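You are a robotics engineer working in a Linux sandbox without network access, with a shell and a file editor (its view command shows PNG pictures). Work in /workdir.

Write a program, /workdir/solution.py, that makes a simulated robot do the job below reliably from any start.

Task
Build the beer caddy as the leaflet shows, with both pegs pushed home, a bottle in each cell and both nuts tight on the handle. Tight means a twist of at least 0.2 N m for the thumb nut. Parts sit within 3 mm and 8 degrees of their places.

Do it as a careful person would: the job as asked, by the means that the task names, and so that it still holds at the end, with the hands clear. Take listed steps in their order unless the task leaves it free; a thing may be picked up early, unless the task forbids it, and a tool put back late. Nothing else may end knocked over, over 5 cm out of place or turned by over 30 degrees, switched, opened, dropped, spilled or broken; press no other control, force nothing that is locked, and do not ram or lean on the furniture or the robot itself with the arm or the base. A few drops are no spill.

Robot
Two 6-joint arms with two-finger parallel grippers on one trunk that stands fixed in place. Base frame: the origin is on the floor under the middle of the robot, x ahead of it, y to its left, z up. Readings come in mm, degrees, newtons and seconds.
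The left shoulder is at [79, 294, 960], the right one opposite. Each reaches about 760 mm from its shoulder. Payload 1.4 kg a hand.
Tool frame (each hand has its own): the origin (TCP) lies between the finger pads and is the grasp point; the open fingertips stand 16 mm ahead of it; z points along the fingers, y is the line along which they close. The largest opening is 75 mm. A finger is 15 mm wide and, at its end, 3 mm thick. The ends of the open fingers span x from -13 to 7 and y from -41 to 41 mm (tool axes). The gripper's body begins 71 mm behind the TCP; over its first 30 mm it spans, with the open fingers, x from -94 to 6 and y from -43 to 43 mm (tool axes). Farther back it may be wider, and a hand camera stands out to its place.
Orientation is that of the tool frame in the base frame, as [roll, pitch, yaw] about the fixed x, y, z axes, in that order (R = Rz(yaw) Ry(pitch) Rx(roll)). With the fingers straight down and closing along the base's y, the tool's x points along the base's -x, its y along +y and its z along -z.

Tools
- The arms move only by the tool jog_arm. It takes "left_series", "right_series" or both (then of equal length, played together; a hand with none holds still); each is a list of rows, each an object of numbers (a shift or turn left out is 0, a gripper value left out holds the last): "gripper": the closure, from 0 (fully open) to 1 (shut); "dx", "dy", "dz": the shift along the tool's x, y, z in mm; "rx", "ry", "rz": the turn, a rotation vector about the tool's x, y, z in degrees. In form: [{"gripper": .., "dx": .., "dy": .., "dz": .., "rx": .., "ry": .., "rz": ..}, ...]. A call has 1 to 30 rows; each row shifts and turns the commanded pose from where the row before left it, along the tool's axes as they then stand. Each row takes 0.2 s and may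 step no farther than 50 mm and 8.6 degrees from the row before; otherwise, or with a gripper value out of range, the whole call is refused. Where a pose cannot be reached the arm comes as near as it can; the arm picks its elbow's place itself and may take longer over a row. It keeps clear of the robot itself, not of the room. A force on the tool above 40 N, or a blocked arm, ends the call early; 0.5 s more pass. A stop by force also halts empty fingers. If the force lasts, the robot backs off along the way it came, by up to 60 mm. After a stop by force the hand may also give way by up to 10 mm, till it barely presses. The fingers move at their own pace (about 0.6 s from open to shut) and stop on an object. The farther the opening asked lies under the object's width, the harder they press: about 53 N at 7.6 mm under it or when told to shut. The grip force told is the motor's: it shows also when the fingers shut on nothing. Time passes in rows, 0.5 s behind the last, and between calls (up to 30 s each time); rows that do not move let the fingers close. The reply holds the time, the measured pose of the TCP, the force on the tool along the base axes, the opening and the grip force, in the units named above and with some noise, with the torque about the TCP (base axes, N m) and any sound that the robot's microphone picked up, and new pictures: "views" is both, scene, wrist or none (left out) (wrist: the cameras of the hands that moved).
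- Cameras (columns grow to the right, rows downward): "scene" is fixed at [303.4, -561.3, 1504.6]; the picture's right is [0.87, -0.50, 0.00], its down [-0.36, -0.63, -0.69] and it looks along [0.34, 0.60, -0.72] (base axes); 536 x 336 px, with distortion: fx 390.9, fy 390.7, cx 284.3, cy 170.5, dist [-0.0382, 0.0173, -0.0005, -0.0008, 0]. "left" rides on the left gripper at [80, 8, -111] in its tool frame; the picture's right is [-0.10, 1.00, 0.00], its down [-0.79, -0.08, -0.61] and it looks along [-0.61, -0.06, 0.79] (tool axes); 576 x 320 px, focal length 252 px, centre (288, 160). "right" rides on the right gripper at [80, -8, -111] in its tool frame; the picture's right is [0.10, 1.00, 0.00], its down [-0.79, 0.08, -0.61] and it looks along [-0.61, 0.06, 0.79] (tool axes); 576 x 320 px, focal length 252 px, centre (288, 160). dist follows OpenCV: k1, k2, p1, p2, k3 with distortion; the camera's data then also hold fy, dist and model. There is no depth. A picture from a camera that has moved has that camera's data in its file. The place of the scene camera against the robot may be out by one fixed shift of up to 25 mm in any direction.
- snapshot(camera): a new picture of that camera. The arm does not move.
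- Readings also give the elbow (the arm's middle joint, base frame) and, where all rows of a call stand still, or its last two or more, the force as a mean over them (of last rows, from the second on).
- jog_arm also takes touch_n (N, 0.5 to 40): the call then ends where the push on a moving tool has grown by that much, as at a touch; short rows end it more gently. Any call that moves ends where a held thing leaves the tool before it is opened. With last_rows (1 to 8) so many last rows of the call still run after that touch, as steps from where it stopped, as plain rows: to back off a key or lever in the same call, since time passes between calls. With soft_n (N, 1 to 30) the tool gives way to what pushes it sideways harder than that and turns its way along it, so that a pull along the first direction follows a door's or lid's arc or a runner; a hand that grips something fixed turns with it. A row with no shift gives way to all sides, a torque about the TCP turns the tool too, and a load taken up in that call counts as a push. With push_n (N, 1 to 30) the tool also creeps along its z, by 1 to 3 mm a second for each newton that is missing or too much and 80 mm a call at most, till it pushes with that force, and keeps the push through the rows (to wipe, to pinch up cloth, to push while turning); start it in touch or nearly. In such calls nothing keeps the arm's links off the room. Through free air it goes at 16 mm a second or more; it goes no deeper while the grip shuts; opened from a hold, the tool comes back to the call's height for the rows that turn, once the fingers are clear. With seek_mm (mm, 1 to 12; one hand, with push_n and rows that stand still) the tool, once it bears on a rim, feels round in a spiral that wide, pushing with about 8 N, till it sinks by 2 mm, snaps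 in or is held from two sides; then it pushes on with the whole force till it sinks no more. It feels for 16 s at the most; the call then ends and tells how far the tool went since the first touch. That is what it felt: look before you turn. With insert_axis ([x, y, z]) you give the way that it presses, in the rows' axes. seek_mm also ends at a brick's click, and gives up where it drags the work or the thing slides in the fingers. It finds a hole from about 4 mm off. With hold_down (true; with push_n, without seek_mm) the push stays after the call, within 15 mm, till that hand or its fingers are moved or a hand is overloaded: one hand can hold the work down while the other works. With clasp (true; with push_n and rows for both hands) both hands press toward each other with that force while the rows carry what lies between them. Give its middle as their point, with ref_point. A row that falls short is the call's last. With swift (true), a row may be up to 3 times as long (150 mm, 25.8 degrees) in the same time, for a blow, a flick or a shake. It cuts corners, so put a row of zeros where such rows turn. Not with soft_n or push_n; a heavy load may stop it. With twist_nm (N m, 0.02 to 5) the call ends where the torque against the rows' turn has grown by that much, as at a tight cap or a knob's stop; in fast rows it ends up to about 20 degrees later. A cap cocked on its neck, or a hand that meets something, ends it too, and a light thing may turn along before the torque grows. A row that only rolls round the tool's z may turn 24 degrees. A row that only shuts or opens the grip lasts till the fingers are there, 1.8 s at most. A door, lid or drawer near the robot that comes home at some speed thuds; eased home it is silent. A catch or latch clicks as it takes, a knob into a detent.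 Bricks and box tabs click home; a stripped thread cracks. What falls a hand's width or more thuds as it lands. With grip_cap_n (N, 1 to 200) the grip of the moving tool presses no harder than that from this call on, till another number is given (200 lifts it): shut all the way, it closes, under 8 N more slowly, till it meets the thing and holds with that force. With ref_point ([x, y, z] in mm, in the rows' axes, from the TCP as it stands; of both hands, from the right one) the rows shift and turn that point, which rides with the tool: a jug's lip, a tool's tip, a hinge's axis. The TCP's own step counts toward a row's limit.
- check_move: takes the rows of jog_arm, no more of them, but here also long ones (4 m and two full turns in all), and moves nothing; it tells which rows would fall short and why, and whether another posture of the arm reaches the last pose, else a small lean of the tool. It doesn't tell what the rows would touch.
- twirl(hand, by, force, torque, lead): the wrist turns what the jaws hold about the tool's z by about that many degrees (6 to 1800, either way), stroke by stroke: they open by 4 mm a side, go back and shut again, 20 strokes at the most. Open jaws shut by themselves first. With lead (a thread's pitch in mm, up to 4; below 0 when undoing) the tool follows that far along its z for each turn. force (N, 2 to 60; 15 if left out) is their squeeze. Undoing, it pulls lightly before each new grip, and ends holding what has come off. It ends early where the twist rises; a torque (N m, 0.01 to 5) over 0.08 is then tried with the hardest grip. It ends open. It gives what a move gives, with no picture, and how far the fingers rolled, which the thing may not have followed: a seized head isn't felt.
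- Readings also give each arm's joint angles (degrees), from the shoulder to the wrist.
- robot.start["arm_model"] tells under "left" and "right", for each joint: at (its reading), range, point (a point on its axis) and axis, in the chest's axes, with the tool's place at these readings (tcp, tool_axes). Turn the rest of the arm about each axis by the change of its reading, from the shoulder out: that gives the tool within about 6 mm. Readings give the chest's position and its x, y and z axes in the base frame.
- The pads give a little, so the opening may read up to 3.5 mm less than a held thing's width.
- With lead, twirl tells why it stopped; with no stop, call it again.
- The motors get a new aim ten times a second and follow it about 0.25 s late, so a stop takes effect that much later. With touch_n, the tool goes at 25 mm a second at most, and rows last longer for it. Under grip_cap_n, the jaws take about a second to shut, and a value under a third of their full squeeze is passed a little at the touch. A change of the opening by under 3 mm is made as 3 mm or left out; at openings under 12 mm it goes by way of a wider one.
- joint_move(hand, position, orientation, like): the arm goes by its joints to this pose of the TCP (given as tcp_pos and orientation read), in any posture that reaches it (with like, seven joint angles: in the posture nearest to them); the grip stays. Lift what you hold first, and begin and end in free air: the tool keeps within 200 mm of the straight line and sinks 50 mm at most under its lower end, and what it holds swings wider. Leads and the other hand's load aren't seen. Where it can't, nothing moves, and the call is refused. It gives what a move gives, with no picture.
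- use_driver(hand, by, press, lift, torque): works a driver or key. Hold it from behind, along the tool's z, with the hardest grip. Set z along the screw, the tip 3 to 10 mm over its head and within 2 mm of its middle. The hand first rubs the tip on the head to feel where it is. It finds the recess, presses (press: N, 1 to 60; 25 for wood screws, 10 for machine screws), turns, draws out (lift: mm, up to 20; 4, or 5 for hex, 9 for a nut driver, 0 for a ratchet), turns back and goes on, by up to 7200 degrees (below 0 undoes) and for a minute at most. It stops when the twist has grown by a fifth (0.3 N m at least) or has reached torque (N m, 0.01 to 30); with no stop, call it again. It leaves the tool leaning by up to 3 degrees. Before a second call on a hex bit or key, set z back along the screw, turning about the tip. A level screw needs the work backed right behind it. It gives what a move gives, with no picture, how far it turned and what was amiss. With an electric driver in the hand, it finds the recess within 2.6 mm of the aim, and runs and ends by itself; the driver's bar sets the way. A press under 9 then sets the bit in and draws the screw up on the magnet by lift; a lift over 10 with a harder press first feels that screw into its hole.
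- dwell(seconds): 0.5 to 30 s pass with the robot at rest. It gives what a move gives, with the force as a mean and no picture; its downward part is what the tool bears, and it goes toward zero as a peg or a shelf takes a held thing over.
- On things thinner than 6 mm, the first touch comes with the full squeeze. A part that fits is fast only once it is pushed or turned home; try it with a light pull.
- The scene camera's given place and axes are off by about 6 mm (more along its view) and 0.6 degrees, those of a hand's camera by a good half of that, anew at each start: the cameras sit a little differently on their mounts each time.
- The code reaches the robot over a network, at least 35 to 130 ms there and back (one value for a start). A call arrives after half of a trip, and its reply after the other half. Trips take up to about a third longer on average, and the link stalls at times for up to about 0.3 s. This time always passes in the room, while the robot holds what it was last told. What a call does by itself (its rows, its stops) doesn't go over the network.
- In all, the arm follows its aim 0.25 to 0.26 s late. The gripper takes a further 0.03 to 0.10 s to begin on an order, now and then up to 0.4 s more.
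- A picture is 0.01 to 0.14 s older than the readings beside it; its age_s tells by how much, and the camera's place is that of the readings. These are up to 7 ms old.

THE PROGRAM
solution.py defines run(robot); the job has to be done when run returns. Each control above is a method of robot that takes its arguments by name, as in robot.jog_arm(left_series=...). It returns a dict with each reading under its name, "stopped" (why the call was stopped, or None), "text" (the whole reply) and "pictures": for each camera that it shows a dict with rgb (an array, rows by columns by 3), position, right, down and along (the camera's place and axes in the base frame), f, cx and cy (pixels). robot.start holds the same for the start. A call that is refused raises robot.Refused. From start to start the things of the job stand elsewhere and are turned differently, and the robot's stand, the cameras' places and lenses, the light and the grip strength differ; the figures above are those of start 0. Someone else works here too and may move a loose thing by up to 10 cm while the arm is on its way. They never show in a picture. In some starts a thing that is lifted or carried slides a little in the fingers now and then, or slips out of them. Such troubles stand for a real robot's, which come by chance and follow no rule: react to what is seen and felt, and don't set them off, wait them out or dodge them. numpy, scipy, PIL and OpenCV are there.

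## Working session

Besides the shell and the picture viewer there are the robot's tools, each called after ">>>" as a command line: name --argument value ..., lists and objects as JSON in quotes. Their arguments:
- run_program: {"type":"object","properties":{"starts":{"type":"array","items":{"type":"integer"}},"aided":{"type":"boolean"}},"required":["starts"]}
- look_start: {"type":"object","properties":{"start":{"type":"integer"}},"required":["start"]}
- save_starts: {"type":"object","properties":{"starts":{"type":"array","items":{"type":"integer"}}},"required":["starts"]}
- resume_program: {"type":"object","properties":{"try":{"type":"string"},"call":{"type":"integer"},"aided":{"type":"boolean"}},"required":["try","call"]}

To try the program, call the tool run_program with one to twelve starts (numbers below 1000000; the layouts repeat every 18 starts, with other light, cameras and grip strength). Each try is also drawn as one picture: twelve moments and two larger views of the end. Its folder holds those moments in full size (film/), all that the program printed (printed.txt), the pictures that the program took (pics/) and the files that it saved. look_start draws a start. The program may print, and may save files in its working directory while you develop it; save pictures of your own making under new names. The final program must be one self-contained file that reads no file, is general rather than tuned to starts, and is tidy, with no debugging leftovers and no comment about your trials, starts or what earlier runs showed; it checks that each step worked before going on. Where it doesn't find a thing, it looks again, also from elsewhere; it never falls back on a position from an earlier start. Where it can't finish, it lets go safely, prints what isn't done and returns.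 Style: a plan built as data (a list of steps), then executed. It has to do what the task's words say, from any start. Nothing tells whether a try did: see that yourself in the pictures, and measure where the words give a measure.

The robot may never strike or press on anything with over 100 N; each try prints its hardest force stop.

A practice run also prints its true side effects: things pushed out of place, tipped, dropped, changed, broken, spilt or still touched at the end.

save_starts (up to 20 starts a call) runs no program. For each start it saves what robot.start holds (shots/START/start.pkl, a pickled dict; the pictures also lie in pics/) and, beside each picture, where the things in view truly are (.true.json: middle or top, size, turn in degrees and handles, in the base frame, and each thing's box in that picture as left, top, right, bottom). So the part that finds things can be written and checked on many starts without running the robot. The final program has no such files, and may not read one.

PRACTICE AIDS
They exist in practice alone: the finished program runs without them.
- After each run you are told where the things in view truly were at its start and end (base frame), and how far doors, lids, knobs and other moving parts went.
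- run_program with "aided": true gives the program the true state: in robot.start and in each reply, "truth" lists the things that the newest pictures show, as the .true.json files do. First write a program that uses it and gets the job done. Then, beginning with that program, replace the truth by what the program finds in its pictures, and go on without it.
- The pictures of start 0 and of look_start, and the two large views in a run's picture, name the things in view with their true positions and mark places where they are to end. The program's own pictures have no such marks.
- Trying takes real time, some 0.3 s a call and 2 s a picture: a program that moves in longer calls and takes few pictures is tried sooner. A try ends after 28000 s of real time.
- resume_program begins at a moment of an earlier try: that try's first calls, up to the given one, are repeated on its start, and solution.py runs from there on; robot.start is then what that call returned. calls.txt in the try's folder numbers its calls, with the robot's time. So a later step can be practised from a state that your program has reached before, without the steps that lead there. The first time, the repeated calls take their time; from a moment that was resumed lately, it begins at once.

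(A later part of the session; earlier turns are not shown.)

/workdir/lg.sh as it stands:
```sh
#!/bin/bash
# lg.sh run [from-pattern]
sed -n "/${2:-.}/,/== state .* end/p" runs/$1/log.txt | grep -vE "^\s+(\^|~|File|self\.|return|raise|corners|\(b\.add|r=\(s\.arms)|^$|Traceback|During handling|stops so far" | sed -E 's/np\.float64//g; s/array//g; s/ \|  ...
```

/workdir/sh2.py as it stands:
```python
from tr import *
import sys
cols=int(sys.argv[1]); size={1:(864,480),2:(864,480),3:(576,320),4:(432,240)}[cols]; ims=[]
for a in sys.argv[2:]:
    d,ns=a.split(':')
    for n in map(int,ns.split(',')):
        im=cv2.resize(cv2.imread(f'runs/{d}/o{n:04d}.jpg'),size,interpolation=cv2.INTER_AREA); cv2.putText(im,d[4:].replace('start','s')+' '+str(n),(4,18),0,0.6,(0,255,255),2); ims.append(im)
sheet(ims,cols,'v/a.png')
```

```bash
cd /workdir; W=190 ./lg.sh 051_start66 "step 8 True" | head -120
```

```text
== state 398 t=742.4 step 8 True
[398 742s] grasp ('left', 'bottle', ([ 400., -201., 740.]), (1.9))
[398 742s] rest right
 look 400 right 0.1s bottle:0.60/10
 look 402 left 0.1s bottle:0.77/61
 look 404 left 0.0s bottle:0.76/63
 move 409 left rows 6 err [-0.3 1.3 -3.4] [ 0.5 0.5 -0. ] F [ 3.1 -2.7 -3.7] w 28.4
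 look 410 left 0.0s bottle:0.65/58
[410 765s] lower (([624., 153., 740.]), -14)
[410 765s] rest right
 move 412 left rows 40 err [-4.1 -1.3 -6.7] [0.4 1. 0.1] F [ 0.2 -1.2 -3.4] w 28.4
 look 414 left 0.0s bottle:0.75/58
 move 415 left rows 4 err [-3.8 1.1 -2.6] [0.2 0.7 0.3] F [ 0. 0.5 -4.3] w 28.4
 look 420 left 0.1s bottle:0.89/46
[420 786s] grasp ('right', 'notched divider', ([ 380., -151., 744.]), (1.8))
 look 422 right 0.1s notche:0.90/43
 look 424 right 0.1s peg:0.57/20 notche:0.87/47
 look 428 right 0.1s notche:0.71/53 peg:0.57/18
[428 796s] fit ('right', 'notched divider')
[428 796s] rest left
 move 429 left rows 15 err [-1.1 -3.4 -1.8] [-0.1 -0.4 0. ] F [ 0.4 -0.2 -0.4] w 50.2
 look 430 left 0.1s notche:0.93/28
 before watch togo 99.6 off [1.4 1. 0. ] turn [ 0.1 0.2 -0.3] sd [2.53 2.41 2.27 1.4 1.49 0.26]
 look 434 right 0.1s notche:0.87/53 bottle:0.31/7
 look 436 left 0.1s peg:0.60/22 notche:0.70/72
 after watch togo 98.3 off [0.4 2.7 0. ] turn [ 0. 0.3 -0.4] sd [0.17 0.17 0.14 0.12 0.12 0.08]
 look 438 left 0.1s notche:0.46/64
 move 439 right rows 4 err [-1.2 -1.1 -3.9] [-0.5 0.4 -0.1] F [ 0. -0.2 -0.5] w 5.0
 look 440 left 0.1s peg:0.60/22 notche:0.47/63
 lead_in [-1 -1 1] left togo 82.5 off [0.8 1.2 0. ] turn [0.3 0.1 0.2] sd [0.43 0.42 0.33 0.13 0.13 0.12]
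 press 444 rows 4 goal 78.5 f 0.5 -> togo 77.7 off [0.4 0.3 0. ] turn [ 0.2 -0. -0.1] F [0.4 0.1 0.6]
 press 445 rows 5 goal 69.7 f 0.5 -> togo 69.8 off [0.2 1.1 0. ] turn [-0.1 0.2 -0.1] F [ 0. -0.9 -0.5]
 press 446 rows 8 goal 53.8 f 0.5 -> togo 54.5 off [ 0.9 -0.3 -0. ] turn [-0.1 -0.1 -0.4] F [ 0.6 0.5 -0.4]
 press 447 rows 9 goal 34.5 f 0.5 -> togo 33.1 off [ 0.2 -0.3 0. ] turn [-0.2 0.1 -0.1] F [0.4 1. 0. ]
 press 448 rows 9 goal 13.1 f 0.5 -> togo 12.5 off [ 1.4 -0.6 0. ] turn [-0.1 0. -0.3] F [-0.2 -0.4 0.6]
 press 449 rows 5 goal 4.0 f 0.5 -> togo 1.6 off [1.1 0.4 0. ] turn [-0.6 -3.3 -0.1] F [-1.6 -1.4 -0.9]
 press 450 rows 3 goal -0.5 f 0.5 -> togo -0.0 off [1.1 0.4 0. ] turn [-0.3 0. -0.1] F [-1.1 -1.9 1. ]
 look 451 left 0.1s peg:0.55/22
[451 836s] leave ('right', 'notched divider')
 look 455 left 0.1s 
 look 456 right 0.1s notche:0.78/25
 sits notched divider [ 0.64 3.84 0.78 25.32] [ 0.35 0. -2.08] [ 0.58 0.36 179.93]
== state 456 t=840.3 step 9 True
 look 457 left 0.1s 
 look 458 right 0.1s notche:0.80/27 bottle:0.58/8
 sits notched divider [ 0.98 2.26 0.8 27.12] [ 0.31 -0.18 -1.78] [ 0.32 0.51 179.96]
[458 840s] grasp ('left', 'forked divider', ([421., 375., 744.]), (1.8))
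 move 459 left rows 18 err [-3.3 -1.9 0.2] [-0.7 -0.1 -0.2] F [-0.5 -0.6 0.4] w 22.4
 look 460 left 0.1s forked:0.84/40
 look 462 left 0.1s forked:0.85/79
 move 465 left rows 7 err [-3.6 -0.5 -1.5] [-0.2 0.5 0. ] F [ 0.2 0.1 -1.3] w 5.0
 look 466 left 0.0s forked:0.80/27
[466 853s] fit ('left', 'forked divider')
[466 853s] rest right
 move 467 right rows 19 err [-1.8 -1.4 -4.6] [-0.3 1. -0. ] F [ 1.5 0.4 -1.6] w 22.1
 look 468 right 0.1s forked:0.86/8 notche:0.52/4
 before watch togo 99.3 off [ 0.6 -0.2 0. ] turn [-0.2 -0.3 0.4] sd [2.28 1.42 2.62 0.65 1.94 0.35]
 look 472 left 0.1s forked:0.81/22 nut:0.39/20
 look 474 right 0.1s forked:0.90/52
 after watch togo 98.4 off [1.9 2.5 0. ] turn [-0.6 -0.7 1.2] sd [0.14 0.14 0.11 0.12 0.13 0.1 ]
 look 476 right 0.1s forked:0.79/42
 look 478 right 0.1s forked:0.81/40
 lead_in [1 1 1] right togo 66.4 off [-1.1 -0.8 0. ] turn [-0.2 0.2 0.1] sd [0.35 0.45 0.31 0.17 0.21 0.2 ]
 press 482 rows 4 goal 62.4 f 0.5 -> togo 63.2 off [-0.4 -1.5 -0. ] turn [-0.1 0.2 -0. ] F [0.1 0. 2.5]
 press 483 rows 5 goal 55.2 f 0.5 -> togo 62.6 off [-1.5 -0.9 0. ] turn [-0.2 0.3 0. ] F [ 1.5 -0.3 7.6]
 press 484 rows 22 goal 60.6 f 1.3 -> togo 63.8 off [-1.3 -0.9 0. ] turn [-0.2 0.5 0.1] F [ 2.6 -0.6 2.5]
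 press 485 rows 22 goal 61.8 f 1.6 -> togo 63.0 off [-0.8 -1.7 0. ] turn [-0.5 0.3 0.1] F [-0.2 0.3 0.9]
 press 486 rows 22 goal 61.0 f 1.9 -> togo 59.1 off [-1.6 -2. -0. ] turn [-0.3 0.1 -0.1] F [ 1.4 -0.3 1.3]
 look 487 right 0.1s forked:0.80/35
 press 488 rows 5 goal 51.4 f 0.5 -> togo 51.1 off [-1.2 -2.9 0. ] turn [-0.4 0.2 -0.2] F [0.6 0.1 1.1]
 press 489 rows 8 goal 35.1 f 0.5 -> togo 46.2 off [-2.4 -2.1 0. ] turn [-0.6 0.6 0.2] F [-0.3 0.1 5.8]
 press 490 rows 22 goal 44.2 f 1.3 -> togo 46.2 off [-1.9 -2.4 0. ] turn [-0.7 0.5 0.1] F [ 1.3 -0.3 0.1]
 press 491 rows 22 goal 44.2 f 1.6 -> togo 45.2 off [-1.7 -2.5 0. ] turn [-0.9 0.4 0.1] F [ 2.8 -0.5 1.7]
 press 492 rows 22 goal 43.2 f 1.9 -> togo 44.6 off [-1.9 -2.8 0. ] turn [-0.8 0.3 0.1] F [ 0.9 -0.2 3.3]
 look 493 right 0.1s notche:0.50/15 forked:0.75/24
 press 494 rows 22 goal 41.9 f 2.2 -> togo 42.5 off [-1.3 -2.5 -0. ] turn [-0.9 0. -0.2] F [1.5 0.1 0.8]
 press 495 rows 22 goal 40.5 f 2.5 -> togo 41.2 off [-0.7 -3.1 0. ] turn [-0.8 0.1 0. ] F [-1. 0.4 1.6]
 look 496 right 0.1s notche:0.39/12 forked:0.68/23
 look 499 left 0.1s notche:0.03/30 forked:0.79/27
 before watch togo 100.9 off [-5. 3.3 0. ] turn [ 0.1 -0.3 -91.5] sd [0.67 1.91 2.53 1.93 0.66 0.24]
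 look 500 left 0.1s notche:0.03/29 forked:0.81/27
 look 502 right 0.1s notche:0.05/15 forked:0.80/81
 after watch togo 100.7 off [-5.5 3.2 0. ] turn [ 0. 0.2 -91.5] sd [0.21 0.2 0.13 0.14 0.13 0.1 ]
 look 506 right 0.1s notche:0.13/9 forked:0.65/62
 look 508 right 0.1s notche:0.12/8 forked:0.69/85
 move 509 left rows 2 err [-0. 0.3 3.8] [-0.1 0.1 0.1] F [-0.1 0.9 3.2] w 5.0
 move 510 left rows 2 err [-0. 0.1 3.7] [-0.1 0.1 0. ] F [0. 0.5 2.1] w 5.0
 move 511 left rows 2 err [-0. 0.1 3.6] [-0.1 0.1 0. ] F [-0.8 0.2 2.6] w 5.0
 lead_in [1 1 1] right togo 69.6 off [ 0. -0. 0.] turn [ 0.1 0. -1.4] sd [0.55 0.24 0.18 0.17 0.23 0.23]
 press 512 rows 4 goal 65.6 f 0.5 -> togo 68.9 off [ 1. 0.1 -0. ] turn [ 0.1 -0.1 -0.1] F [1.1 0.3 5.1]
 press 513 rows 22 goal 66.9 f 1.3 -> togo 68.2 off [ 1.6 -0.2 0. ] turn [-0.3 -0.3 0. ] F [1.6 0.2 1.6]
 press 514 rows 22 goal 66.2 f 1.6 -> togo 67.1 off [ 1.3 -0.9 -0. ] turn [-0.4 -0.5 -0.2] F [ 1. -0.1 2.7]
 press 515 rows 22 goal 65.1 f 1.9 -> togo 65.5 off [ 0.6 -1.4 0. ] turn [-0.5 -0.1 -0.1] F [ 0.8 -0.2 2.3]
 look 516 right 0.1s notche:0.32/7 forked:0.69/95
 press 517 rows 22 goal 63.7 f 2.2 -> togo 62.4 off [-2.9 -4.2 0. ] turn [-1.1 0.6 -0.4] F [ 2.6 -0.1 2.6]
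 press 518 rows 5 goal 54.4 f 0.5 -> togo 61.4 off [-3.1 -4.9 0. ] turn [-1.2 0.8 -0.1] F [1.5 0.4 4.3]
 press 519 rows 22 goal 59.4 f 1.3 -> togo 61.5 off [-3.3 -4.6 0. ] turn [-1.2 0.9 -0.2] F [ 2. -0.7 1.6]
 press 520 rows 22 goal 59.5 f 1.6 -> togo 60.9 off [-3.3 -5. 0. ] turn [-1.3 0.7 -0.2] F [ 2.7 -0.3 1.9]
 press 521 rows 22 goal 58.9 f 1.9 -> togo 60.2 off [-2.7 -5. 0. ] turn [-1.3 0.7 -0.2] F [ 2.8 -1. 2. ]
 look 522 right 0.1s notche:0.05/5 forked:0.68/103
 press 523 rows 22 goal 58.3 f 2.2 -> togo 54.4 off [-0.2 -0.8 0. ] turn [-0.3 -0.2 -0.4] F [1.4 0.2 1.6]
 press 524 rows 5 goal 46.4 f 0.5 -> togo 53.0 off [ 0.8 -2.6 -0. ] turn [-0.4 -0.2 0. ] F [ 3.1 -0.7 8.3]
 press 525 rows 22 goal 51.0 f 1.3 -> togo 54.0 off [-0. -1.3 -0. ] turn [-0.7 0.3 -0.1] F [ 0.9 -0.1 3.9]
 press 526 rows 22 goal 52.0 f 1.6 -> togo 54.1 off [ 0.3 -1.7 0. ] turn [-0.8 0.3 -0.2] F [ 0.5 -0.4 2.6]
 press 527 rows 22 goal 52.1 f 1.9 -> togo 54.2 off [ 0.1 -2. -0. ] turn [-0.8 0.4 -0.2] F [ 3.1 -0.5 4.2]
 look 528 right 0.1s notche:0.19/6 forked:0.66/83
 press 529 rows 22 goal 51.8 f 2.2 -> togo 53.5 off [ 0.1 -1.8 0. ] turn [-0.6 0.1 -0.2] F [ 1.9 -0.7 4.1]
 press 530 rows 22 goal 51.5 f 2.5 -> togo 53.3 off [-0.1 -2.3 -0. ] turn [-0.6 0. -0.3] F [ 2.4 -1. 4.1]
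 look 531 right 0.1s notche:0.18/6 forked:0.63/84
 move 532 left rows 29 err [-0.6 0.8 -3.5] [0.1 0.2 0.1] F [-1.6 0.6 -1.5] w 5.0
 look 533 left 0.2s notche:0.06/36 forked:0.57/23 nut:0.40/21
 before watch togo 97.0 off [0. 0.6 0. ] turn [-0.6 -0.3 3. ] sd [1.96 0.62 2.61 0.63 2.05 0.23]
 look 534 left 0.1s notche:0.07/36 forked:0.65/23 nut:0.40/21
 look 536 right 0.1s slat:0.32/15 notche:0.09/33 forked:0.86/69
 after watch togo 96.9 off [ 0.1 -0.7 0. ] turn [-0.5 -0.4 3.2] sd [0.19 0.18 0.15 0.13 0.13 0.09]
 move 537 left rows 23 err [-1.6 0.5 -3.9] [0.2 0.3 0.2] F [-2. 0.8 -1.2] w 5.0
 look 538 right 0.1s slat:0.02/6 notche:0.07/19 forked:0.72/45
 move 539 left rows 8 err [ 0.7 -0.5 -3.7] [ 0. -0. -0.2] F [-0.3 -0.1 -0.1] w 5.0
 look 540 right 0.1s slat:0.02/6 notche:0.06/17 forked:0.65/43
 lead_in [1 1 1] right togo 66.1 off [ 0.3 -0. 0. ] turn [-0.2 -0. -0.1] sd [0.43 0.59 0.37 0.19 0.21 0.2 ]
```

```bash
cd /workdir && python sh2.py 2 051_start66:458,478,487,493,496,499
```

```text
(no output)
```

View /workdir/v/a.png

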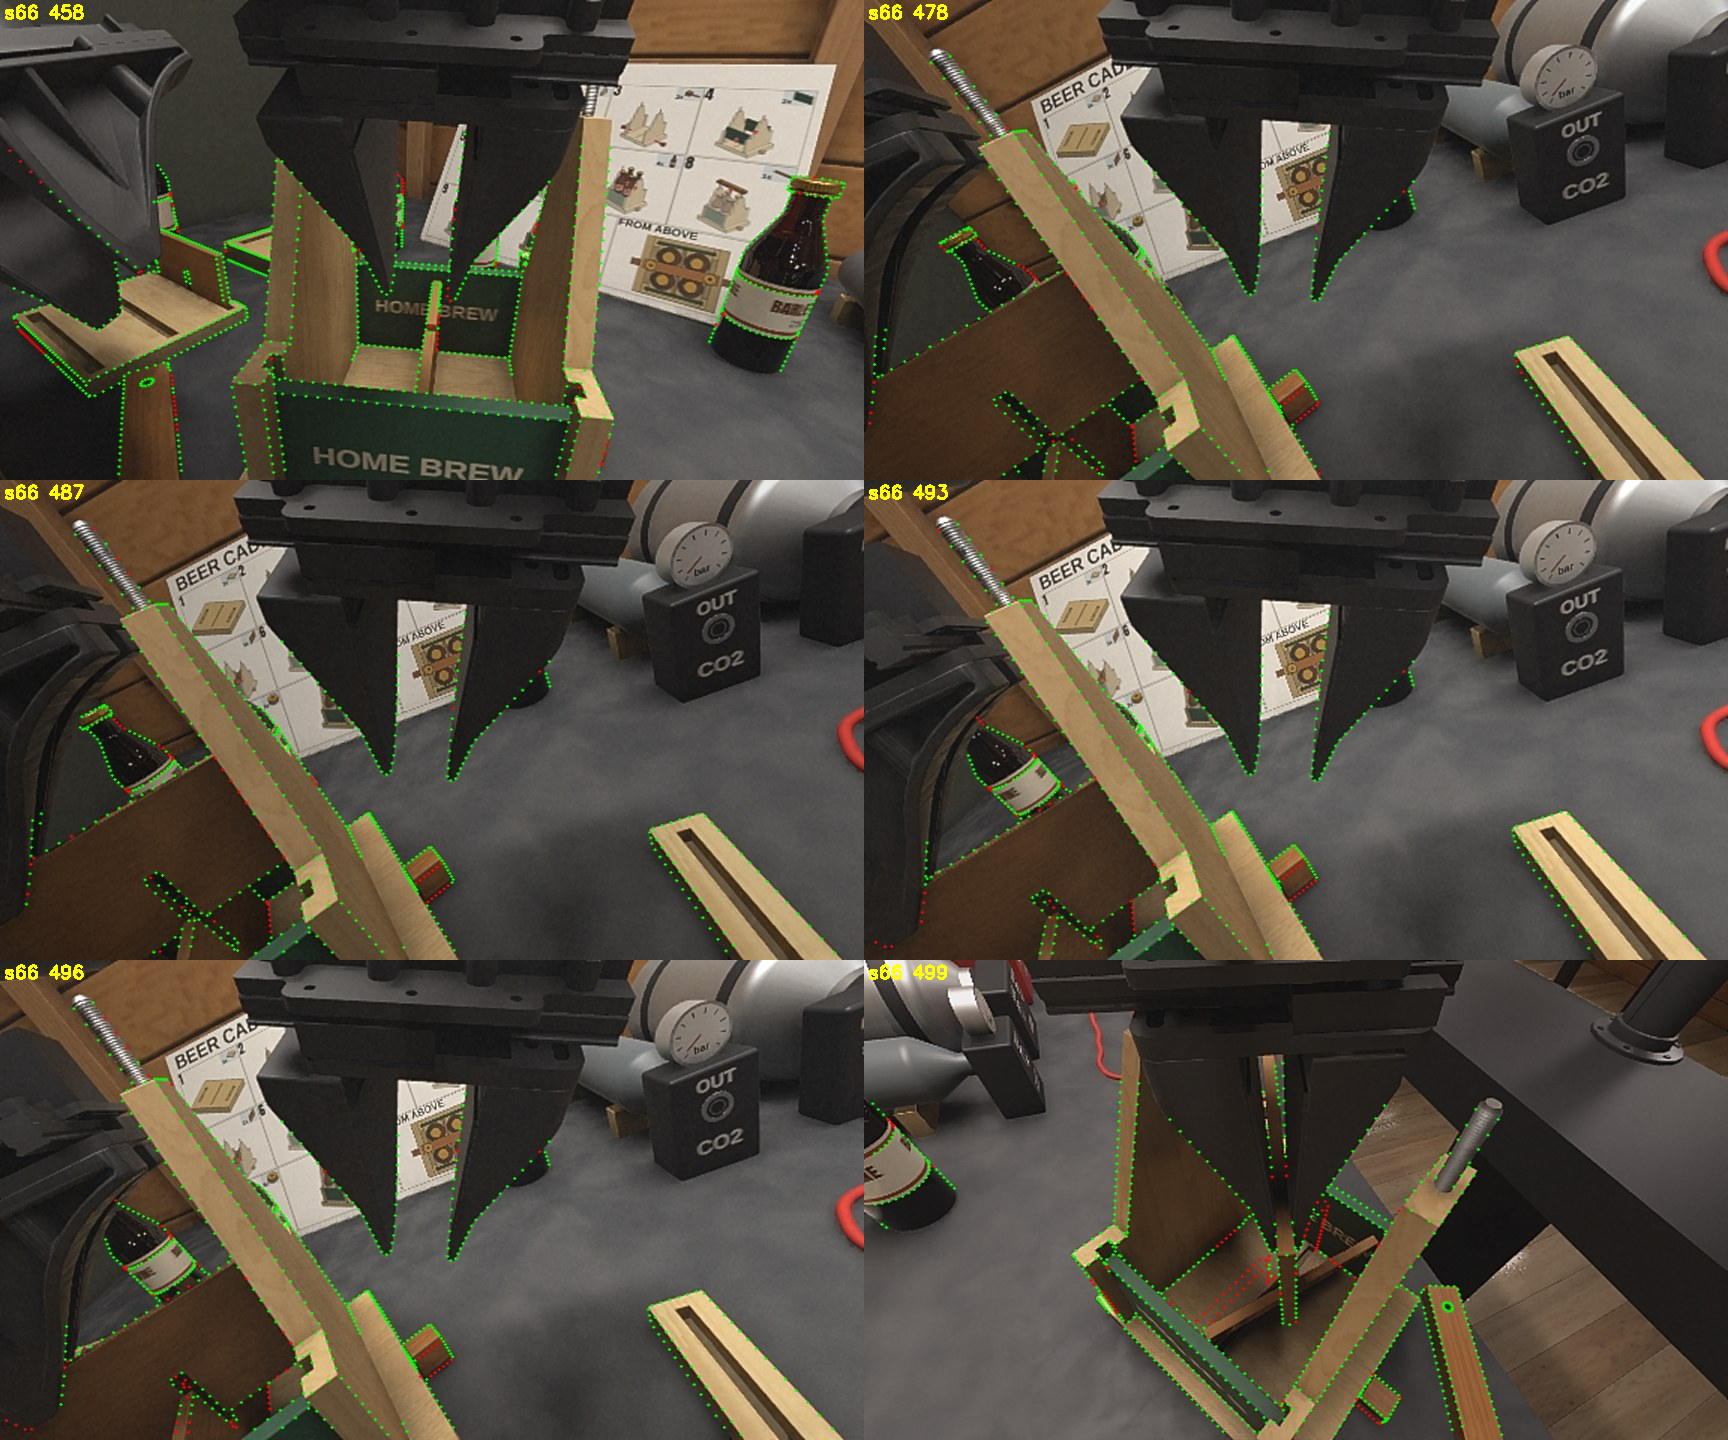

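```bash
cd /workdir && for f in runs/051*/log.txt runs/048*/log.txt; do echo "## $f"; awk '/\] fit /{on=($0 ~ /forked/)} /leave/{on=0} on && /lead_in|press/' $f | sed 's/  */ /g; s/ sd.*//; s/rows //; s/press [0-9]*//' | cut -c1-105 | head -7; done 2>/dev/null | head -130
```

```text
## runs/051_start55/log.txt
 lead_in [1 1 1] right togo 66.3 off [-0.3 -0.4 -0. ] turn [ 0.1 0.1 -0.2]
  4 goal 62.3 f 0.5 -> togo 61.1 off [-0.1 0.1 0. ] turn [-0. 0.1 -0.1] F [0.5 0. 0.8]
  5 goal 53.1 f 0.5 -> togo 53.2 off [ 0.4 -0.4 0. ] turn [ 0.1 -0. 0.2] F [-0.6 0.5 0.8]
  8 goal 37.2 f 0.5 -> togo 37.4 off [-0.6 1. 0. ] turn [-0.1 0.3 -0.4] F [-0.2 0.4 0.2]
  6 goal 28.0 f 0.5 -> togo 27.8 off [ 1. -0.7 0. ] turn [-0. 0.1 0.1] F [-0.4 0.1 0.7]
  5 goal 21.5 f 0.5 -> togo 22.3 off [-0.5 0.9 0. ] turn [-0. 0.2 -0.2] F [ 0.1 -0.5 0.8]
  3 goal 22.5 f 0.5 -> togo 22.4 off [ 1.4 -0.8 0. ] turn [-0. -0. 0.3] F [0.3 0.3 0.4]
## runs/051_start57/log.txt
 lead_in [1 1 1] right togo 66.3 off [-0.3 0.7 -0. ] turn [-0.1 0.1 -0.1]
  4 goal 62.3 f 0.5 -> togo 60.6 off [0.8 0.1 0. ] turn [ 0.2 -0.1 -0.1] F [0.3 0.2 0.1]
  5 goal 52.6 f 0.5 -> togo 51.6 off [ 0.1 0.9 -0. ] turn [-0.1 -0.1 -0.2] F [ 0. -0.1 0.1]
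  8 goal 35.6 f 0.5 -> togo 34.2 off [ 0.7 -0. 0. ] turn [ 0.1 -0.1 0. ] F [1. 0.2 0.6]
  5 goal 28.0 f 0.5 -> togo 30.4 off [-0.5 1. 0. ] turn [-0. -0.2 -0.2] F [0.6 0.2 5. ]
  5 goal 21.5 f 0.5 -> togo 30.0 off [-1. 0.1 0. ] turn [-0.1 0.2 0. ] F [ 1.9 -1. 8.9]
  22 goal 28.0 f 1.3 -> togo 31.0 off [-0.2 -1.1 0. ] turn [-0.2 0.2 -0.1] F [ 1.2 -1.4 3. ]
## runs/051_start58/log.txt
 lead_in [1 1 1] right togo 65.8 off [-0.5 -0.6 -0. ] turn [-0. 0.1 0.2]
  4 goal 61.8 f 0.5 -> togo 61.4 off [-0.1 0.7 0. ] turn [ 0. 0.2 -0.4] F [ 0.2 -0.3 1.2]
  5 goal 53.4 f 0.5 -> togo 52.5 off [ 0.7 -0.3 0. ] turn [-0. -0.2 0.1] F [-1.1 1.5 -0.4]
  8 goal 36.5 f 0.5 -> togo 35.0 off [-0.1 0.6 0. ] turn [ 0.2 0.1 -0.1] F [0.3 0.5 0.2]
  5 goal 28.0 f 0.5 -> togo 32.0 off [-1.4 0.1 0. ] turn [0.1 0.1 0.2] F [0.7 0.2 4.9]
  22 goal 30.0 f 1.3 -> togo 32.6 off [-0.7 -1. 0. ] turn [-0.1 0.3 0.3] F [1.4 0. 1. ]
  22 goal 30.6 f 1.6 -> togo 32.6 off [-1.4 -0. 0. ] turn [-0.3 0.4 -0.2] F [ 1.8 -1. 2.5]
## runs/051_start59/log.txt
 lead_in [1 1 1] right togo 65.1 off [ 0.1 -0.5 0. ] turn [ 0.1 -0. 0.2]
  4 goal 61.1 f 0.5 -> togo 59.2 off [ 0.3 0.2 -0. ] turn [-0.2 -0.2 -0.3] F [-0.9 0.4 -0.9]
  5 goal 51.2 f 0.5 -> togo 53.1 off [-0.7 -1.5 0. ] turn [-0. 0.1 0.5] F [-0.2 0.4 0.6]
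  8 goal 37.1 f 0.5 -> togo 36.8 off [-1.5 0.6 0. ] turn [-0. 0.1 -0.1] F [ 0.3 0. -0.5]
  5 goal 28.0 f 0.5 -> togo 31.1 off [-0.6 -1. 0. ] turn [-0. 0.3 0.2] F [-0.1 0.4 4.8]
  4 goal 27.1 f 0.5 -> togo 31.1 off [-0.8 -0.6 0. ] turn [-0.1 0.3 0.1] F [0.4 1.4 5.7]
  22 goal 29.1 f 1.3 -> togo 31.7 off [-0.8 -1.2 0. ] turn [-0.1 0.3 0.1] F [ 1.6 -0.7 1.2]
## runs/051_start61/log.txt
 lead_in [ 1 1 -1] right togo 66.1 off [-0.1 -0.2 0. ] turn [-0. 0.1 0.1]
  4 goal 62.1 f 0.5 -> togo 61.6 off [-0.8 0.6 0. ] turn [-0. 0.2 -0.2] F [ 0. 0.4 -0.2]
  5 goal 53.6 f 0.5 -> togo 53.4 off [ 0.4 -0.5 -0. ] turn [-0. -0.1 0. ] F [ 0.8 -0.7 1. ]
  8 goal 37.4 f 0.5 -> togo 36.7 off [-0.4 1.8 0. ] turn [ 0.2 -0.1 -0.1] F [0.3 0.6 0. ]
  5 goal 28.0 f 0.5 -> togo 31.2 off [ 0. -1. 0.] turn [-0. -0.1 0.1] F [-0.1 -1.3 4.8]
  4 goal 27.2 f 0.5 -> togo 24.7 off [1. 2.7 0. ] turn [ 0.3 -0.2 -0.2] F [-1.4 0.7 0.6]
  3 goal 22.5 f 0.5 -> togo 23.0 off [-0.4 -1.1 0. ] turn [-0.1 0.2 0.1] F [-0.3 -0.4 0.5]
## runs/051_start62/log.txt
 lead_in [1 1 1] right togo 65.7 off [-0.1 -1.5 -0. ] turn [-0.1 0. 0. ]
  4 goal 61.7 f 0.5 -> togo 60.7 off [0. 0.3 0. ] turn [0. 0. 0.3] F [ 2.5 -0.9 0.5]
  5 goal 52.7 f 0.5 -> togo 51.8 off [ 0.4 -0.6 -0. ] turn [ 0.1 -0.1 0. ] F [ 0.8 -0.9 0. ]
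  8 goal 35.8 f 0.5 -> togo 34.9 off [-0.2 0.2 0. ] turn [-0.1 -0.2 0.1] F [ 1.1 -0.4 -0.2]
  5 goal 28.0 f 0.5 -> togo 30.2 off [ 0.6 -0.5 0. ] turn [ 0.1 -0. 0.1] F [ 2.5 -1.1 6. ]
  5 goal 21.5 f 0.5 -> togo 29.9 off [0.2 0.3 0. ] turn [ 0. -0. -0.1] F [ 1.6 -0.5 8.3]
  22 goal 27.9 f 1.3 -> togo 30.6 off [ 0.7 -1.7 0. ] turn [-0.1 0.2 0.2] F [ 0.1 -0.8 1.8]
## runs/051_start65/log.txt
 lead_in [1 1 1] right togo 65.7 off [-1.2 0.2 0. ] turn [ 0.1 0.1 -0.1]
  4 goal 61.7 f 0.5 -> togo 62.1 off [-0.2 -2.3 0. ] turn [-0.3 0.1 0.4] F [ 0.4 -0.5 4.9]
  5 goal 54.1 f 0.5 -> togo 61.6 off [-1.5 -0.7 -0. ] turn [-0.3 0.3 -0.1] F [ 2.3 -0.7 6.6]
  22 goal 59.6 f 1.3 -> togo 62.5 off [-0.6 -2.7 0. ] turn [-0.2 0.4 0.3] F [ 1.7 -0.6 1.7]
  22 goal 60.5 f 1.6 -> togo 62.5 off [-1.3 -0.6 -0. ] turn [-0.1 0.5 0.1] F [ 2.2 -1. 1.9]
  22 goal 60.5 f 1.9 -> togo 57.8 off [ 1. -2.5 -0. ] turn [-0.4 -0.4 0.1] F [ 1.4 -1.3 -0.2]
  5 goal 48.7 f 0.5 -> togo 49.2 off [-0.9 -3.3 0. ] turn [-0.7 -0. 0. ] F [0.9 0.1 1.7]
## runs/051_start66/log.txt
 lead_in [1 1 1] right togo 66.4 off [-1.1 -0.8 0. ] turn [-0.2 0.2 0.1]
  4 goal 62.4 f 0.5 -> togo 63.2 off [-0.4 -1.5 -0. ] turn [-0.1 0.2 -0. ] F [0.1 0. 2.5]
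  5 goal 55.2 f 0.5 -> togo 62.6 off [-1.5 -0.9 0. ] turn [-0.2 0.3 0. ] F [ 1.5 -0.3 7.6]
  22 goal 60.6 f 1.3 -> togo 63.8 off [-1.3 -0.9 0. ] turn [-0.2 0.5 0.1] F [ 2.6 -0.6 2.5]
  22 goal 61.8 f 1.6 -> togo 63.0 off [-0.8 -1.7 0. ] turn [-0.5 0.3 0.1] F [-0.2 0.3 0.9]
  22 goal 61.0 f 1.9 -> togo 59.1 off [-1.6 -2. -0. ] turn [-0.3 0.1 -0.1] F [ 1.4 -0.3 1.3]
  5 goal 51.4 f 0.5 -> togo 51.1 off [-1.2 -2.9 0. ] turn [-0.4 0.2 -0.2] F [0.6 0.1 1.1]
## runs/051_start67/log.txt
 lead_in [1 1 1] right togo 65.9 off [ 0.1 -1.8 -0. ] turn [-0.1 0.1 0.5]
  4 goal 61.9 f 0.5 -> togo 62.1 off [0.3 1. 0. ] turn [-0. 0. -0.2] F [ 0.2 -0.5 0.4]
  5 goal 54.1 f 0.5 -> togo 54.3 off [ 1.6 -0.5 -0. ] turn [-0. -0.3 0.1] F [-2.2 1. 0.2]
  8 goal 38.3 f 0.5 -> togo 39.0 off [-0. 1. 0.] turn [ 0. -0.1 -0.4] F [ 0.6 -0.2 0.4]
  6 goal 28.0 f 0.5 -> togo 29.4 off [ 0. -0.8 0. ] turn [ 0. -0.1 0.1] F [0.8 0.1 2. ]
  5 goal 21.5 f 0.5 -> togo 22.1 off [0.4 1. 0. ] turn [ 0. -0.1 -0.5] F [-0.6 -0.4 2. ]
  3 goal 22.5 f 0.5 -> togo 23.0 off [ 0.8 -1.1 0. ] turn [ 0. -0.1 0.1] F [-0.2 0.5 0.1]
## runs/051_start68/log.txt
 lead_in [ 1 1 -1] right togo 65.3 off [-0.9 0.6 0. ] turn [0. 0. 0.]
  4 goal 61.3 f 0.5 -> togo 59.6 off [ 0.6 -0.9 0. ] turn [ 0. -0.1 0. ] F [ 0. -0.5 0.3]
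  5 goal 51.6 f 0.5 -> togo 52.1 off [-0.4 1.2 -0. ] turn [-0.1 0.1 -0.2] F [0.7 0.5 0.5]
  8 goal 36.1 f 0.5 -> togo 36.0 off [ 0.8 -0.2 0. ] turn [ 0. -0. 0.] F [-0.3 -0.6 -0.2]
  5 goal 28.0 f 0.5 -> togo 30.5 off [-0.4 1.1 0. ] turn [-0.1 0.2 -0.1] F [ 1.2 -0.5 4.3]
  4 goal 26.5 f 0.5 -> togo 30.2 off [ 0.5 -0.5 0. ] turn [-0.1 0.1 0. ] F [-1.1 0.6 3.1]
  22 goal 28.2 f 1.3 -> togo 31.2 off [-0.1 -1.4 0. ] turn [ 0. -0. 0.2] F [ 1. -1.3 0.8]
## runs/051_start78/log.txt
 lead_in [1 1 1] right togo 65.5 off [ 0.6 0.4 -0. ] turn [ 0. -0.3 0.2]
  4 goal 61.5 f 0.5 -> togo 61.2 off [ 0.1 -0.4 -0. ] turn [-0.1 0.1 -0.4] F [ 1.9 -2. -0.1]
  5 goal 53.2 f 0.5 -> togo 52.3 off [-0.5 0.4 -0. ] turn [ 0. -0.2 -0.1] F [ 0.1 -0.4 0.3]
  8 goal 36.3 f 0.5 -> togo 33.2 off [ 0.5 -1.6 0. ] turn [ 0. -0.2 0.2] F [ 0.2 -0.2 0.8]
  4 goal 28.0 f 0.5 -> togo 30.8 off [-1.3 0.8 0. ] turn [ 0. 0.3 -0.2] F [ 0.6 -0.6 4.6]
  22 goal 28.8 f 1.3 -> togo 31.5 off [-0.3 -1.5 0. ] turn [-0.4 0.3 0.2] F [ 0.9 -0.6 0.8]
  22 goal 29.5 f 1.6 -> togo 31.7 off [0.2 1.2 0. ] turn [-0.1 0.4 0. ] F [ 2.2 -0.7 2. ]
## runs/051_start81/log.txt
 lead_in [1 1 1] right togo 66.3 off [ 0.5 0.1 -0. ] turn [-0.1 -0.1 -0.2]
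  4 goal 62.3 f 0.5 -> togo 62.3 off [-0.4 0.3 0. ] turn [ 0.2 -0.1 0.3] F [-0.7 0.2 -0.4]
  5 goal 54.3 f 0.5 -> togo 54.5 off [-0.5 -1.5 0. ] turn [-0.1 -0.2 -0.1] F [ 0.2 -0.5 0.5]
  8 goal 38.5 f 0.5 -> togo 38.6 off [-0.6 1.5 0. ] turn [ 0.1 -0.2 -0.2] F [ 0.3 -0.7 1. ]
  6 goal 28.0 f 0.5 -> togo 30.5 off [ 0. -1.2 0. ] turn [-0.3 -0. 0. ] F [ 1. -0.4 4.5]
  5 goal 21.5 f 0.5 -> togo 30.1 off [-0.5 0.1 0. ] turn [-0.1 0.1 -0.1] F [0.9 0.4 6.5]
  22 goal 28.1 f 1.3 -> togo 31.9 off [-0.5 -1.7 0. ] turn [-0.1 0. -0.1] F [ 0.1 -0.4 -0.3]
## runs/048_start49/log.txt
 lead_in [1 1 1] right togo 66.2 off [ 0. -0.3 0. ] turn [0.1 0.1 0. ]
  4 goal 62.2 f 0.5 -> togo 63.9 off [-1. 0.6 0. ] turn [0. 0. 0.] F [ 0.2 0.4 -0.2]
  5 goal 55.9 f 0.5 -> togo 53.1 off [ 0.8 -0.9 0. ] turn [ 0.2 -0.4 0.1] F [-0.7 1.3 -0.5]
  8 goal 37.1 f 0.5 -> togo 35.1 off [-0.6 0.2 0. ] turn [-0.3 -0.3 0.1] F [ 0.6 -1.8 -0.1]
  5 goal 28.0 f 0.5 -> togo 26.5 off [ 0.4 -0.4 0. ] turn [ 0.2 0. -0.1] F [-0.4 -0.7 0.8]
  4 goal 21.5 f 0.5 -> togo 20.8 off [-0. 1.2 0. ] turn [ 0. -0.2 -0.1] F [ 1. -1.3 2.6]
  3 goal 22.5 f 0.5 -> togo 22.2 off [ 1. -0.9 0. ] turn [ 0.1 -0.2 -0. ] F [ 0.3 -1.3 -0.7]
## runs/048_start50/log.txt
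 lead_in [1 1 1] right togo 66.6 off [-1.3 -0.4 -0. ] turn [-0.1 0.3 0.2]
  4 goal 62.6 f 0.5 -> togo 61.7 off [ 0. -0.8 -0. ] turn [-0. -0.1 0.1] F [-0.6 -0.2 0.1]
  5 goal 53.7 f 0.5 -> togo 52.6 off [0.2 0.3 0. ] turn [ 0. -0. 0.] F [ 0.5 -0.2 0.3]
  8 goal 36.6 f 0.5 -> togo 36.1 off [ 1. -0.8 0. ] turn [ 0.1 -0.2 0.2] F [ 0. -0.7 -0.4]
  5 goal 28.0 f 0.5 -> togo 26.7 off [0.2 0.5 0. ] turn [-0.1 0.1 0. ] F [-0.7 0.2 0.6]
  4 goal 21.5 f 0.5 -> togo 21.9 off [ 0.5 -1.2 0. ] turn [ 0. -0. 0.2] F [0.3 0.4 2. ]
  3 goal 22.5 f 0.5 -> togo 23.2 off [0.1 0.9 0. ] turn [ 0. -0. 0.] F [ 1.4 -0.5 -0.9]
## runs/048_start51/log.txt
 lead_in [1 1 1] right togo 67.0 off [-0.5 -0.3 -0. ] turn [-0.1 0.1 0.2]
  4 goal 63.0 f 0.5 -> togo 62.8 off [-0.7 -0.8 0. ] turn [-0.1 0.2 -0. ] F [ 0. -1. 0.]
  5 goal 54.8 f 0.5 -> togo 54.0 off [-0.6 0.4 -0. ] turn [ 0.1 0. -0. ] F [ 0.1 -0.7 0.5]
  8 goal 38.0 f 0.5 -> togo 36.6 off [ 1.1 -1.2 0. ] turn [-0. -0.1 0.2] F [-0.3 0.1 0.5]
  5 goal 28.0 f 0.5 -> togo 31.2 off [-1.1 1.2 0. ] turn [ 0.2 0.2 -0.1] F [ 1. -1. 4.6]
  4 goal 27.2 f 0.5 -> togo 31.1 off [-0.2 -1.3 0. ] turn [0.1 0.2 0.1] F [ 0.3 -0.5 6.4]
  22 goal 29.1 f 1.3 -> togo 31.6 off [-0.3 -1.7 0. ] turn [-0.2 0.4 -0.1] F [ 1.9 -2. 2.1]
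## runs/048_start516/log.txt
 lead_in [ 1 1 -1] right togo 64.6 off [-0.3 -0.3 0. ] turn [-0. 0.1 0.1]
  4 goal 60.6 f 0.5 -> togo 59.7 off [ 0.3 1. -0. ] turn [-0.1 0.1 -0.3] F [0.4 0.5 0.4]
  5 goal 51.7 f 0.5 -> togo 52.6 off [-0.5 0.5 0. ] turn [ 0.1 -0. 0.3] F [ 0.4 -0.3 -0.4]
  8 goal 36.6 f 0.5 -> togo 36.9 off [-0.5 0.4 0. ] turn [-0.2 0. -0.2] F [ 0.3 -0.4 0. ]
  5 goal 28.0 f 0.5 -> togo 30.5 off [-0.7 0.4 0. ] turn [ 0.2 -0.1 -0. ] F [-0.7 -0.8 2.7]
  5 goal 21.5 f 0.5 -> togo 27.2 off [-1.1 0.9 0. ] turn [-0.1 0. -0.2] F [-0.5 0.2 1.4]
  22 goal 25.2 f 1.3 -> togo 22.3 off [0.5 0.2 0. ] turn [ 0.3 -0.4 0.2] F [ 1.1 -1.1 -1.2]
## runs/048_start52/log.txt
 lead_in [1 1 1] right togo 65.5 off [ 1.7 0.8 -0. ] turn [ 0.5 -0.2 0. ]
```

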